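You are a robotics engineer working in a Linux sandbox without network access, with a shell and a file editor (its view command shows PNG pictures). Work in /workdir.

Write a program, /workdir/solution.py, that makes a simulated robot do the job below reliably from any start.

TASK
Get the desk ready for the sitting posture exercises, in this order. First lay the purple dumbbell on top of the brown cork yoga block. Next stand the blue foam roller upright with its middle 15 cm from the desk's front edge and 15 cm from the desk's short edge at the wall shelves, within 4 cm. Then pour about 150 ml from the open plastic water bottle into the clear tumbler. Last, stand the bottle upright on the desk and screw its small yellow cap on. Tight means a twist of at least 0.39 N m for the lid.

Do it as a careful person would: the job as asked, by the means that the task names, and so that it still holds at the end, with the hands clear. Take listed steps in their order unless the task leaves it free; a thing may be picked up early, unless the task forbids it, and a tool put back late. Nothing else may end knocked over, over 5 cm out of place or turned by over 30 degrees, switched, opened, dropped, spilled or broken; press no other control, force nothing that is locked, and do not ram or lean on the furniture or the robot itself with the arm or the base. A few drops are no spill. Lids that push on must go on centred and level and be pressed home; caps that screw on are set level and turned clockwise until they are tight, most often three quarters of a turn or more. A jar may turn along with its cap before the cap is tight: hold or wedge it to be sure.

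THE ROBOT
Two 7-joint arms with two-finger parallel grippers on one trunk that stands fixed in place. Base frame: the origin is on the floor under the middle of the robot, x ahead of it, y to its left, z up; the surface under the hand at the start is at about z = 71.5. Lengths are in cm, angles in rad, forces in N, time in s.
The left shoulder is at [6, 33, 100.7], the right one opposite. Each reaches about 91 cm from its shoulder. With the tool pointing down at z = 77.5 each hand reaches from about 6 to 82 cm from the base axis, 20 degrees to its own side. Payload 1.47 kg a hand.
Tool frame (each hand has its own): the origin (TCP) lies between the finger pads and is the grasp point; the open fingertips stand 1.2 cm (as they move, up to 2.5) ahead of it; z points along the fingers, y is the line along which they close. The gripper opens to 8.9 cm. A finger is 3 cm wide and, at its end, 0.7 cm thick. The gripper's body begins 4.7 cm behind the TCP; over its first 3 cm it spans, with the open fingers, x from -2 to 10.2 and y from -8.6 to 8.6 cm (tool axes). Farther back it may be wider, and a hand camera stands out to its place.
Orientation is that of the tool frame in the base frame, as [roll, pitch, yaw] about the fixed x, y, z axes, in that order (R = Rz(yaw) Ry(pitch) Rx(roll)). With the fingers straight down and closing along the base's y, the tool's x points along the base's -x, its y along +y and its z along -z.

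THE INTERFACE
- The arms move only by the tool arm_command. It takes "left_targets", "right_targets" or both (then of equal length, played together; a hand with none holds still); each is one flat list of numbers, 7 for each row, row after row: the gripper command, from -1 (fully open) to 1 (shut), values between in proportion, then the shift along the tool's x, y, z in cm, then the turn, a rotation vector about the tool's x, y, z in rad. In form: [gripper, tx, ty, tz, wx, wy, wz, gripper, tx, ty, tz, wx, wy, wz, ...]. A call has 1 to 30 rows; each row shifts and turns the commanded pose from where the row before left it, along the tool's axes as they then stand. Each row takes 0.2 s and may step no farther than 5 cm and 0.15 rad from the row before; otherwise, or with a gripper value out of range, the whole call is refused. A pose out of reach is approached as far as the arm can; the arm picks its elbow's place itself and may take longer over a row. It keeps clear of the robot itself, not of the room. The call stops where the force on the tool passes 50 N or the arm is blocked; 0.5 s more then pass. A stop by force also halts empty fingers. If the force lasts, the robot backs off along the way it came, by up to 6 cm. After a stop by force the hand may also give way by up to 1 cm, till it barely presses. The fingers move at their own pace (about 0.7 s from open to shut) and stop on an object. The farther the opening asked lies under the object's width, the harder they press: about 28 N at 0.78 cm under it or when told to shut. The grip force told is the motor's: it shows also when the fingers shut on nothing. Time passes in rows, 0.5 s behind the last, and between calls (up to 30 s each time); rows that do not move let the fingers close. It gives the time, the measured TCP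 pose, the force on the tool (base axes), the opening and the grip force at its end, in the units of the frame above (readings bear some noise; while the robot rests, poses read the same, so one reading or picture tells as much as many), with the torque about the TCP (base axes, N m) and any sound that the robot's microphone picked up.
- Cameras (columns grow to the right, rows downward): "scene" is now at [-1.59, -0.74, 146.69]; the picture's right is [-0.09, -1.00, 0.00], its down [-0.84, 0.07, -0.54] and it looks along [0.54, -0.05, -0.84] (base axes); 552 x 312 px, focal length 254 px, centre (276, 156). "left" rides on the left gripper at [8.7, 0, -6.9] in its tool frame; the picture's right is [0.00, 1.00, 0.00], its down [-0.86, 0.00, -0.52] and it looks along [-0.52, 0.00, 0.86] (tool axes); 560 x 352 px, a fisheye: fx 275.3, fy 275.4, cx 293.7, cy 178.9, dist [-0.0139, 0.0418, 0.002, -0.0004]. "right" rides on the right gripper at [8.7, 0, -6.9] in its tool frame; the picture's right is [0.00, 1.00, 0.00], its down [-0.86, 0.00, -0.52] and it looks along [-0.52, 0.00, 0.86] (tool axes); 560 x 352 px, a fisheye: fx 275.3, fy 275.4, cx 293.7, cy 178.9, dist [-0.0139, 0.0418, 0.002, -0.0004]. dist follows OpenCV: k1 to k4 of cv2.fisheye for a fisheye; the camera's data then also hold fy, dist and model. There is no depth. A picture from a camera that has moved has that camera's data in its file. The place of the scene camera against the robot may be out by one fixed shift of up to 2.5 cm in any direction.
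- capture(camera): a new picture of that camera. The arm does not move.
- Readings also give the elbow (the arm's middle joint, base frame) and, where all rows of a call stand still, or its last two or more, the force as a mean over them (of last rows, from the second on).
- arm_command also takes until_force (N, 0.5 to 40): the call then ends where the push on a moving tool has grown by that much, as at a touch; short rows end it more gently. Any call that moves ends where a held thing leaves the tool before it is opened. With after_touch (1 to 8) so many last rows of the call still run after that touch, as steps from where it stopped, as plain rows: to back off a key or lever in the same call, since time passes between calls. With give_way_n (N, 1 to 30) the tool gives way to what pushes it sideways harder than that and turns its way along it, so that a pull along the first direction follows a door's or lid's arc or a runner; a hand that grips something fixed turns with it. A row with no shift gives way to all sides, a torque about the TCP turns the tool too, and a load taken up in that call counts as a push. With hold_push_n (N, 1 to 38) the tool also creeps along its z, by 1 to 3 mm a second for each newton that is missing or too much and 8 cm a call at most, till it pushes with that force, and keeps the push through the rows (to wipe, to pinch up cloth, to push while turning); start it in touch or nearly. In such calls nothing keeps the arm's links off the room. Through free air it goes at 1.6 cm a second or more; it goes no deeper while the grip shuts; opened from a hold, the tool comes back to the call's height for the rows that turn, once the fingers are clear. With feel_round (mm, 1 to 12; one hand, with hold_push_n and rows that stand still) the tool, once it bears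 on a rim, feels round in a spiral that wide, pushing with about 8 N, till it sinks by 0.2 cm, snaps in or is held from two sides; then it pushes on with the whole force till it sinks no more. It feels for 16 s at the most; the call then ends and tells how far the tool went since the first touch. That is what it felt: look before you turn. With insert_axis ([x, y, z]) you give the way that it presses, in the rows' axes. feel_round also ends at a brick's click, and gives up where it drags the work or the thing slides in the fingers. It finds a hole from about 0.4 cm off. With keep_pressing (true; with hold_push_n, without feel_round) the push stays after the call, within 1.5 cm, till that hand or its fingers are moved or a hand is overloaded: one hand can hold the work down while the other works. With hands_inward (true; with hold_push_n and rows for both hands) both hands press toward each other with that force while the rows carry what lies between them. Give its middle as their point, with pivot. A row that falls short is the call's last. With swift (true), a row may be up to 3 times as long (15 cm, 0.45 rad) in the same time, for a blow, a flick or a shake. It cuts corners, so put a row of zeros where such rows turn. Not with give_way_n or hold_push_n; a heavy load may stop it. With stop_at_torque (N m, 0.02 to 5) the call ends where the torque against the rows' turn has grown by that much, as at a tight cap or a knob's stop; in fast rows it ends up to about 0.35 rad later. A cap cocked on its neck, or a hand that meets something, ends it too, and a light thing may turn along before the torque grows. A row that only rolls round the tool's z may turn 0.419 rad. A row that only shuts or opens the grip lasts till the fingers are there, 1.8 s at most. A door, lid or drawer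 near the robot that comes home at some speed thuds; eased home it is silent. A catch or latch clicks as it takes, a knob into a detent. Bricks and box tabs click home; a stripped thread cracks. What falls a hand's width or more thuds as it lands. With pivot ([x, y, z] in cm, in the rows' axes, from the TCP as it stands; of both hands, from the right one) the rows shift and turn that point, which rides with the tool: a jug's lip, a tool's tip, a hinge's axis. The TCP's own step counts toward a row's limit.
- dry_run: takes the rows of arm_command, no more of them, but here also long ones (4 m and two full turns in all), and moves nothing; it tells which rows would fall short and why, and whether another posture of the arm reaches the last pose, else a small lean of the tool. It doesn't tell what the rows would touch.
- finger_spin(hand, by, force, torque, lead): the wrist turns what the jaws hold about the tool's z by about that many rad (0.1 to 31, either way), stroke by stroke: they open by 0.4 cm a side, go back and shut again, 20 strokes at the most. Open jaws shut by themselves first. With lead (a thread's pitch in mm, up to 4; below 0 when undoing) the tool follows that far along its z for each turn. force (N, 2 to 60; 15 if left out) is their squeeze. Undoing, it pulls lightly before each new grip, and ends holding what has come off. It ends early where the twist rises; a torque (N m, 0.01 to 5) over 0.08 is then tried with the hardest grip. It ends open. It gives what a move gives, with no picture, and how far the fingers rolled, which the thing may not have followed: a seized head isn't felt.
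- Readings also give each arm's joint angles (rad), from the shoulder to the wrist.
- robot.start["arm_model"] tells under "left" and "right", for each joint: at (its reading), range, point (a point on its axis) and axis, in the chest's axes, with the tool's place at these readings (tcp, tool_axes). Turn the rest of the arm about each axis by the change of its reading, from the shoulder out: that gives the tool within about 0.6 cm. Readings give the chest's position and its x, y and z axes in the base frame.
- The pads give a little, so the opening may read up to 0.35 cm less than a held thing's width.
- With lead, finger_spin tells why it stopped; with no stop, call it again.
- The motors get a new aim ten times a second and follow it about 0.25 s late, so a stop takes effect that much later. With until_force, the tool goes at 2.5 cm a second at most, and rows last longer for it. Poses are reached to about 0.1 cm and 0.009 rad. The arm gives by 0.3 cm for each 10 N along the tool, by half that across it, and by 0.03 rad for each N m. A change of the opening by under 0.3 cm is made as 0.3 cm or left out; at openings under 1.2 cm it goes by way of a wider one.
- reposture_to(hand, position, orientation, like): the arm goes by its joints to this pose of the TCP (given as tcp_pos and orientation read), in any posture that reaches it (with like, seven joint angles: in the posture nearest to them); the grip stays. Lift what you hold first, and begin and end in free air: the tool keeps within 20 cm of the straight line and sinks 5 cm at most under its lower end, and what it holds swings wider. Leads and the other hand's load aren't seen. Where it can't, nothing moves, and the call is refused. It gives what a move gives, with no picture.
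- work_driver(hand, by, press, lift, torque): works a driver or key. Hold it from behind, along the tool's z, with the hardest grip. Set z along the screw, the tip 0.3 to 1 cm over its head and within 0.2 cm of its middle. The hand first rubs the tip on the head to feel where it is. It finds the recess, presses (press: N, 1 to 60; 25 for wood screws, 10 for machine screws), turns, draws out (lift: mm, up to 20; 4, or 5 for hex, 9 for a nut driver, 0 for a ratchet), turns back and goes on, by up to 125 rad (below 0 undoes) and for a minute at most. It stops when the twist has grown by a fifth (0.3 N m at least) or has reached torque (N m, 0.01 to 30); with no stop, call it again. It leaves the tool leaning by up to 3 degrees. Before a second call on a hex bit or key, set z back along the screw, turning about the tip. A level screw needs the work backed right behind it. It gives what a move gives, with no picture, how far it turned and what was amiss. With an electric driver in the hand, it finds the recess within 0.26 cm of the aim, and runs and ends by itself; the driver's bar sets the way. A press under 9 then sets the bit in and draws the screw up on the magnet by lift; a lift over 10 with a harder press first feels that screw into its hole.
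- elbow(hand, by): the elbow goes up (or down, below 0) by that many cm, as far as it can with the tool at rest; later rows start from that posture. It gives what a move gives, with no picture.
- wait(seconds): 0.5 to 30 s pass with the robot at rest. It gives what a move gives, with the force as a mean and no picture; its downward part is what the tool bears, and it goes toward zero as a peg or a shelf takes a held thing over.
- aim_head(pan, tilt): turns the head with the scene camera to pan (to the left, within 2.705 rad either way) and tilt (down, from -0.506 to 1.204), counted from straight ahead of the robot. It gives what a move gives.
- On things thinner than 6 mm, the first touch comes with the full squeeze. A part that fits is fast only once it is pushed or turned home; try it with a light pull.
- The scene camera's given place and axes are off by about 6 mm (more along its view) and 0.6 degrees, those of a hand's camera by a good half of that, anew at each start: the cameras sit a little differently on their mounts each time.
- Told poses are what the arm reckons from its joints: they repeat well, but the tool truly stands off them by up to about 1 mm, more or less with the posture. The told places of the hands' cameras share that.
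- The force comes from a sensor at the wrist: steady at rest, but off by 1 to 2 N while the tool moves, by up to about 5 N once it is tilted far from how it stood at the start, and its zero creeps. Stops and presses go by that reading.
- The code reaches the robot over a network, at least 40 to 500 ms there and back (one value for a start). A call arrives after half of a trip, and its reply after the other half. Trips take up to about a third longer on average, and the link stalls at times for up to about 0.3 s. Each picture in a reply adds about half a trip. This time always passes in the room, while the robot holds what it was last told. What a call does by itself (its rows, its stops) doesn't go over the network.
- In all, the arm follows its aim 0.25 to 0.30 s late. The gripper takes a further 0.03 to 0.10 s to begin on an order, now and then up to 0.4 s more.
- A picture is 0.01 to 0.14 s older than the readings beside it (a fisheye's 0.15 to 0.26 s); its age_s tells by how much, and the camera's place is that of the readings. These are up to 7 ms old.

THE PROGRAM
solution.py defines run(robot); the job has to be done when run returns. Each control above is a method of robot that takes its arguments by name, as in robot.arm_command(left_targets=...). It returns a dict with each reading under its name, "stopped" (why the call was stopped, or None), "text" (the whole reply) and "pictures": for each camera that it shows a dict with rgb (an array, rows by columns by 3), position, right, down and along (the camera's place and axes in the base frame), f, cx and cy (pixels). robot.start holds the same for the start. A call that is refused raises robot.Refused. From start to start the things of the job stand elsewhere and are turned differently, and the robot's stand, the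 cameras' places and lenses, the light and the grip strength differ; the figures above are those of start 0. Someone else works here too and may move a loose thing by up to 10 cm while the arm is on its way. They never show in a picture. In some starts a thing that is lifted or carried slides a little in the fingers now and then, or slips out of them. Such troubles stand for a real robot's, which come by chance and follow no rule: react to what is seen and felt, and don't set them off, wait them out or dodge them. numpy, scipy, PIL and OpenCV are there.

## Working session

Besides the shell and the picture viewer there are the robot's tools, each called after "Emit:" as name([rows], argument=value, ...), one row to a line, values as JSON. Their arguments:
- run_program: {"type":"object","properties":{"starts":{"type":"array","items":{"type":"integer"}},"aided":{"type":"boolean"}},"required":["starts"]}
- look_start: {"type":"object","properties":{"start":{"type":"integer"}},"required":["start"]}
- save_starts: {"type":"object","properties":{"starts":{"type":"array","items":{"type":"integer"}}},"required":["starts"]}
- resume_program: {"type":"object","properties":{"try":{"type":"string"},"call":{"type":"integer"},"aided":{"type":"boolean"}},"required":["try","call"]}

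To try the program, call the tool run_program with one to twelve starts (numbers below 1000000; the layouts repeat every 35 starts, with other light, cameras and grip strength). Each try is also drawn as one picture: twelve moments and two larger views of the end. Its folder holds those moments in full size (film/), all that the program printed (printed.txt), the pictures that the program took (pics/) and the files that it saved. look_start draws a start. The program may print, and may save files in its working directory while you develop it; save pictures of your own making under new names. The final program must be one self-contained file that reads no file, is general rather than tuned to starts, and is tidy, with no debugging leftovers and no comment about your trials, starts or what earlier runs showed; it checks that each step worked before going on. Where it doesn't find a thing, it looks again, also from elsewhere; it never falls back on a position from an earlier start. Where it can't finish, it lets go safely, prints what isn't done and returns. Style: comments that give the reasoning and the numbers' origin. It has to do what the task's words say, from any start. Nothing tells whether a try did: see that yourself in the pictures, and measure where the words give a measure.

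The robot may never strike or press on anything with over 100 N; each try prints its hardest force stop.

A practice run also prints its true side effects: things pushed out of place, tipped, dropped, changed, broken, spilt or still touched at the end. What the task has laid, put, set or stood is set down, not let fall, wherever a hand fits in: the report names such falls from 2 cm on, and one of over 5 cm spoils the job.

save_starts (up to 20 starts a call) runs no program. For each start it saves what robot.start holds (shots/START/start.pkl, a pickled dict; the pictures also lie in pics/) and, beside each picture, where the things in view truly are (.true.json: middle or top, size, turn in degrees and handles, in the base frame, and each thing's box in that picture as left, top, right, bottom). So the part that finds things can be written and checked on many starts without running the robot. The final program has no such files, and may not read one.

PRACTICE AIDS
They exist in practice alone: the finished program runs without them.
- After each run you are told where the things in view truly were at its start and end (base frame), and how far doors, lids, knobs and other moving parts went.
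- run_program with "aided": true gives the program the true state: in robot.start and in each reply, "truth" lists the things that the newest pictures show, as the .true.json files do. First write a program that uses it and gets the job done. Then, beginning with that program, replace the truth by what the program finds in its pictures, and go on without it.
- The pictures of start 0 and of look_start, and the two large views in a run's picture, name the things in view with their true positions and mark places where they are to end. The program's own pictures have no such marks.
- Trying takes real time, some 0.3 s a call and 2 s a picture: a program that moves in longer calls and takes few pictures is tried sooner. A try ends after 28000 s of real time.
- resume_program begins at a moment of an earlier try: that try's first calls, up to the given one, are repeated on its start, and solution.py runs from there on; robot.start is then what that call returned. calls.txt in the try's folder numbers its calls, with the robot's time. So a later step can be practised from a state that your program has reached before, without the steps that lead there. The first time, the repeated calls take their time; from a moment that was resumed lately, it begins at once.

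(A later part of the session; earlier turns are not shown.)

Emit:
resume_program(try="049_start2062", call=231, aided=true)

```text
start 2062: the program ran to its end; ended at 539 s after 217 calls; force stops 0; side effects: none; picture: runs/051_start2062/film.png
truly, at the start (base frame, cm): dumbbell middle [41.4, -15.1, 74.1], turned -179.0 degrees; yoga block middle [62.0, 29.9, 75.2], turned -43.0 degrees; foam roller middle [36.6, 15.2, 86.5], turned 87.0 degrees; desk top [66.5, -35.0, 71.5], turned -90.0 degrees; water bottle middle [28.9, -34.1, 82.1], turned 171.0 degrees; tumbler middle [43.8, -28.4, 76.1], turned 5.0 degrees; massage ball middle [61.0, -1.0, 75.2], turned -90.0 degrees; massage ball middle [61.0, 7.0, 75.2], turned -90.0 degrees; timer dial middle [57.4, -16.6, 75.9], turned to 0.0 degrees (shut 0.0, open 270.0); ball tray middle [61.0, 3.0, 73.0], turned -90.0 degrees; lid middle [29.0, -10.0, 72.1], turned -90.0 degrees; stretch timer middle [57.0, -20.0, 73.3], turned -90.0 degrees
truly, at the end (base frame, cm): yoga block middle [62.0, 29.9, 75.2], turned -43.0 degrees; foam roller middle [39.3, 26.0, 86.5], turned 85.0 degrees; desk top [66.5, -35.0, 71.5], turned -90.0 degrees; water bottle middle [45.1, -10.9, 82.1], turned -135.0 degrees; tumbler middle [44.0, -28.4, 76.1], turned 5.0 degrees; lid middle [45.1, -10.9, 92.5], turned -12.0 degrees; start key middle [55.7, -24.5, 75.1], slid to -0.0 (shut 0.0, open 0.2); stretch timer middle [57.0, -20.0, 73.3], turned -90.0 degrees; timer dial middle [57.4, -16.6, 75.9], turned to 0.0 degrees (shut 0.0, open 270.0); hourglass middle [68.5, -30.5, 77.7], turned -90.0 degrees; massage ball middle [61.0, -1.0, 75.2], turned -90.0 degrees; massage ball middle [61.0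, 7.0, 75.2], turned -90.0 degrees; ball tray middle [61.0, 3.0, 73.0], turned -90.0 degrees; face cloth middle [66.1, -52.1, 71.8], its own corners [[50.6, -36.3, 71.8], [50.3, -66.5, 71.8], [80.7, -67.3, 71.8], [80.9, -37.1, 71.8]], 100% lying open; resistance tube grip middle [69.8, 9.6, 72.8], turned -90.0 degrees; resistance tube middle [78.8, -4.3, 72.1]
truly, parts that move: timer dial turns from 0 (shut) to 270 (open) degrees: 0 at the start, 0 to 0 on the way, 0 at the end; start key slides from 0 (shut) to 2 (open) mm: -0 at the start, -0 to -0 on the way, -0 at the end; left pedal turns from 0 (shut) to 360 (open) degrees: -0 at the start, -0 to -0 on the way, -0 at the end
{'dumbbell': array([62.2 , 30.  , -0.77]), 'block': array([62.  , 29.9 , -0.75]), 'roller': array([39.3, 26. ,  0. ]), 'bottle': array([ 45.1, -10.9,   0. ]), 'tumbler': array([ 43.8, -28.4,   0. ])}
A [[ 0.01 -0.01  0.12  0.29  0.39  0.27  0.19  0.17]
 [ 0.07  0.1   0.09  0.08  0.05  0.09  0.03  0.08]] B [[-4.08 -4.11 -3.97 -3.94 -3.8  -3.9  -3.83]
 [ 0.09  0.06  0.13  0.08  0.13  0.04  0.04]] weight [4.08 4.17 4.17 4.29 4.14 4.13 4.01] mean 4.141 +- 0.033
```

```bash
cd /workdir && cp tmp/solution_v4.py solution.py && cmp solution.py runs/049_start2065/solution.py && echo restored
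```

```text
restored
```

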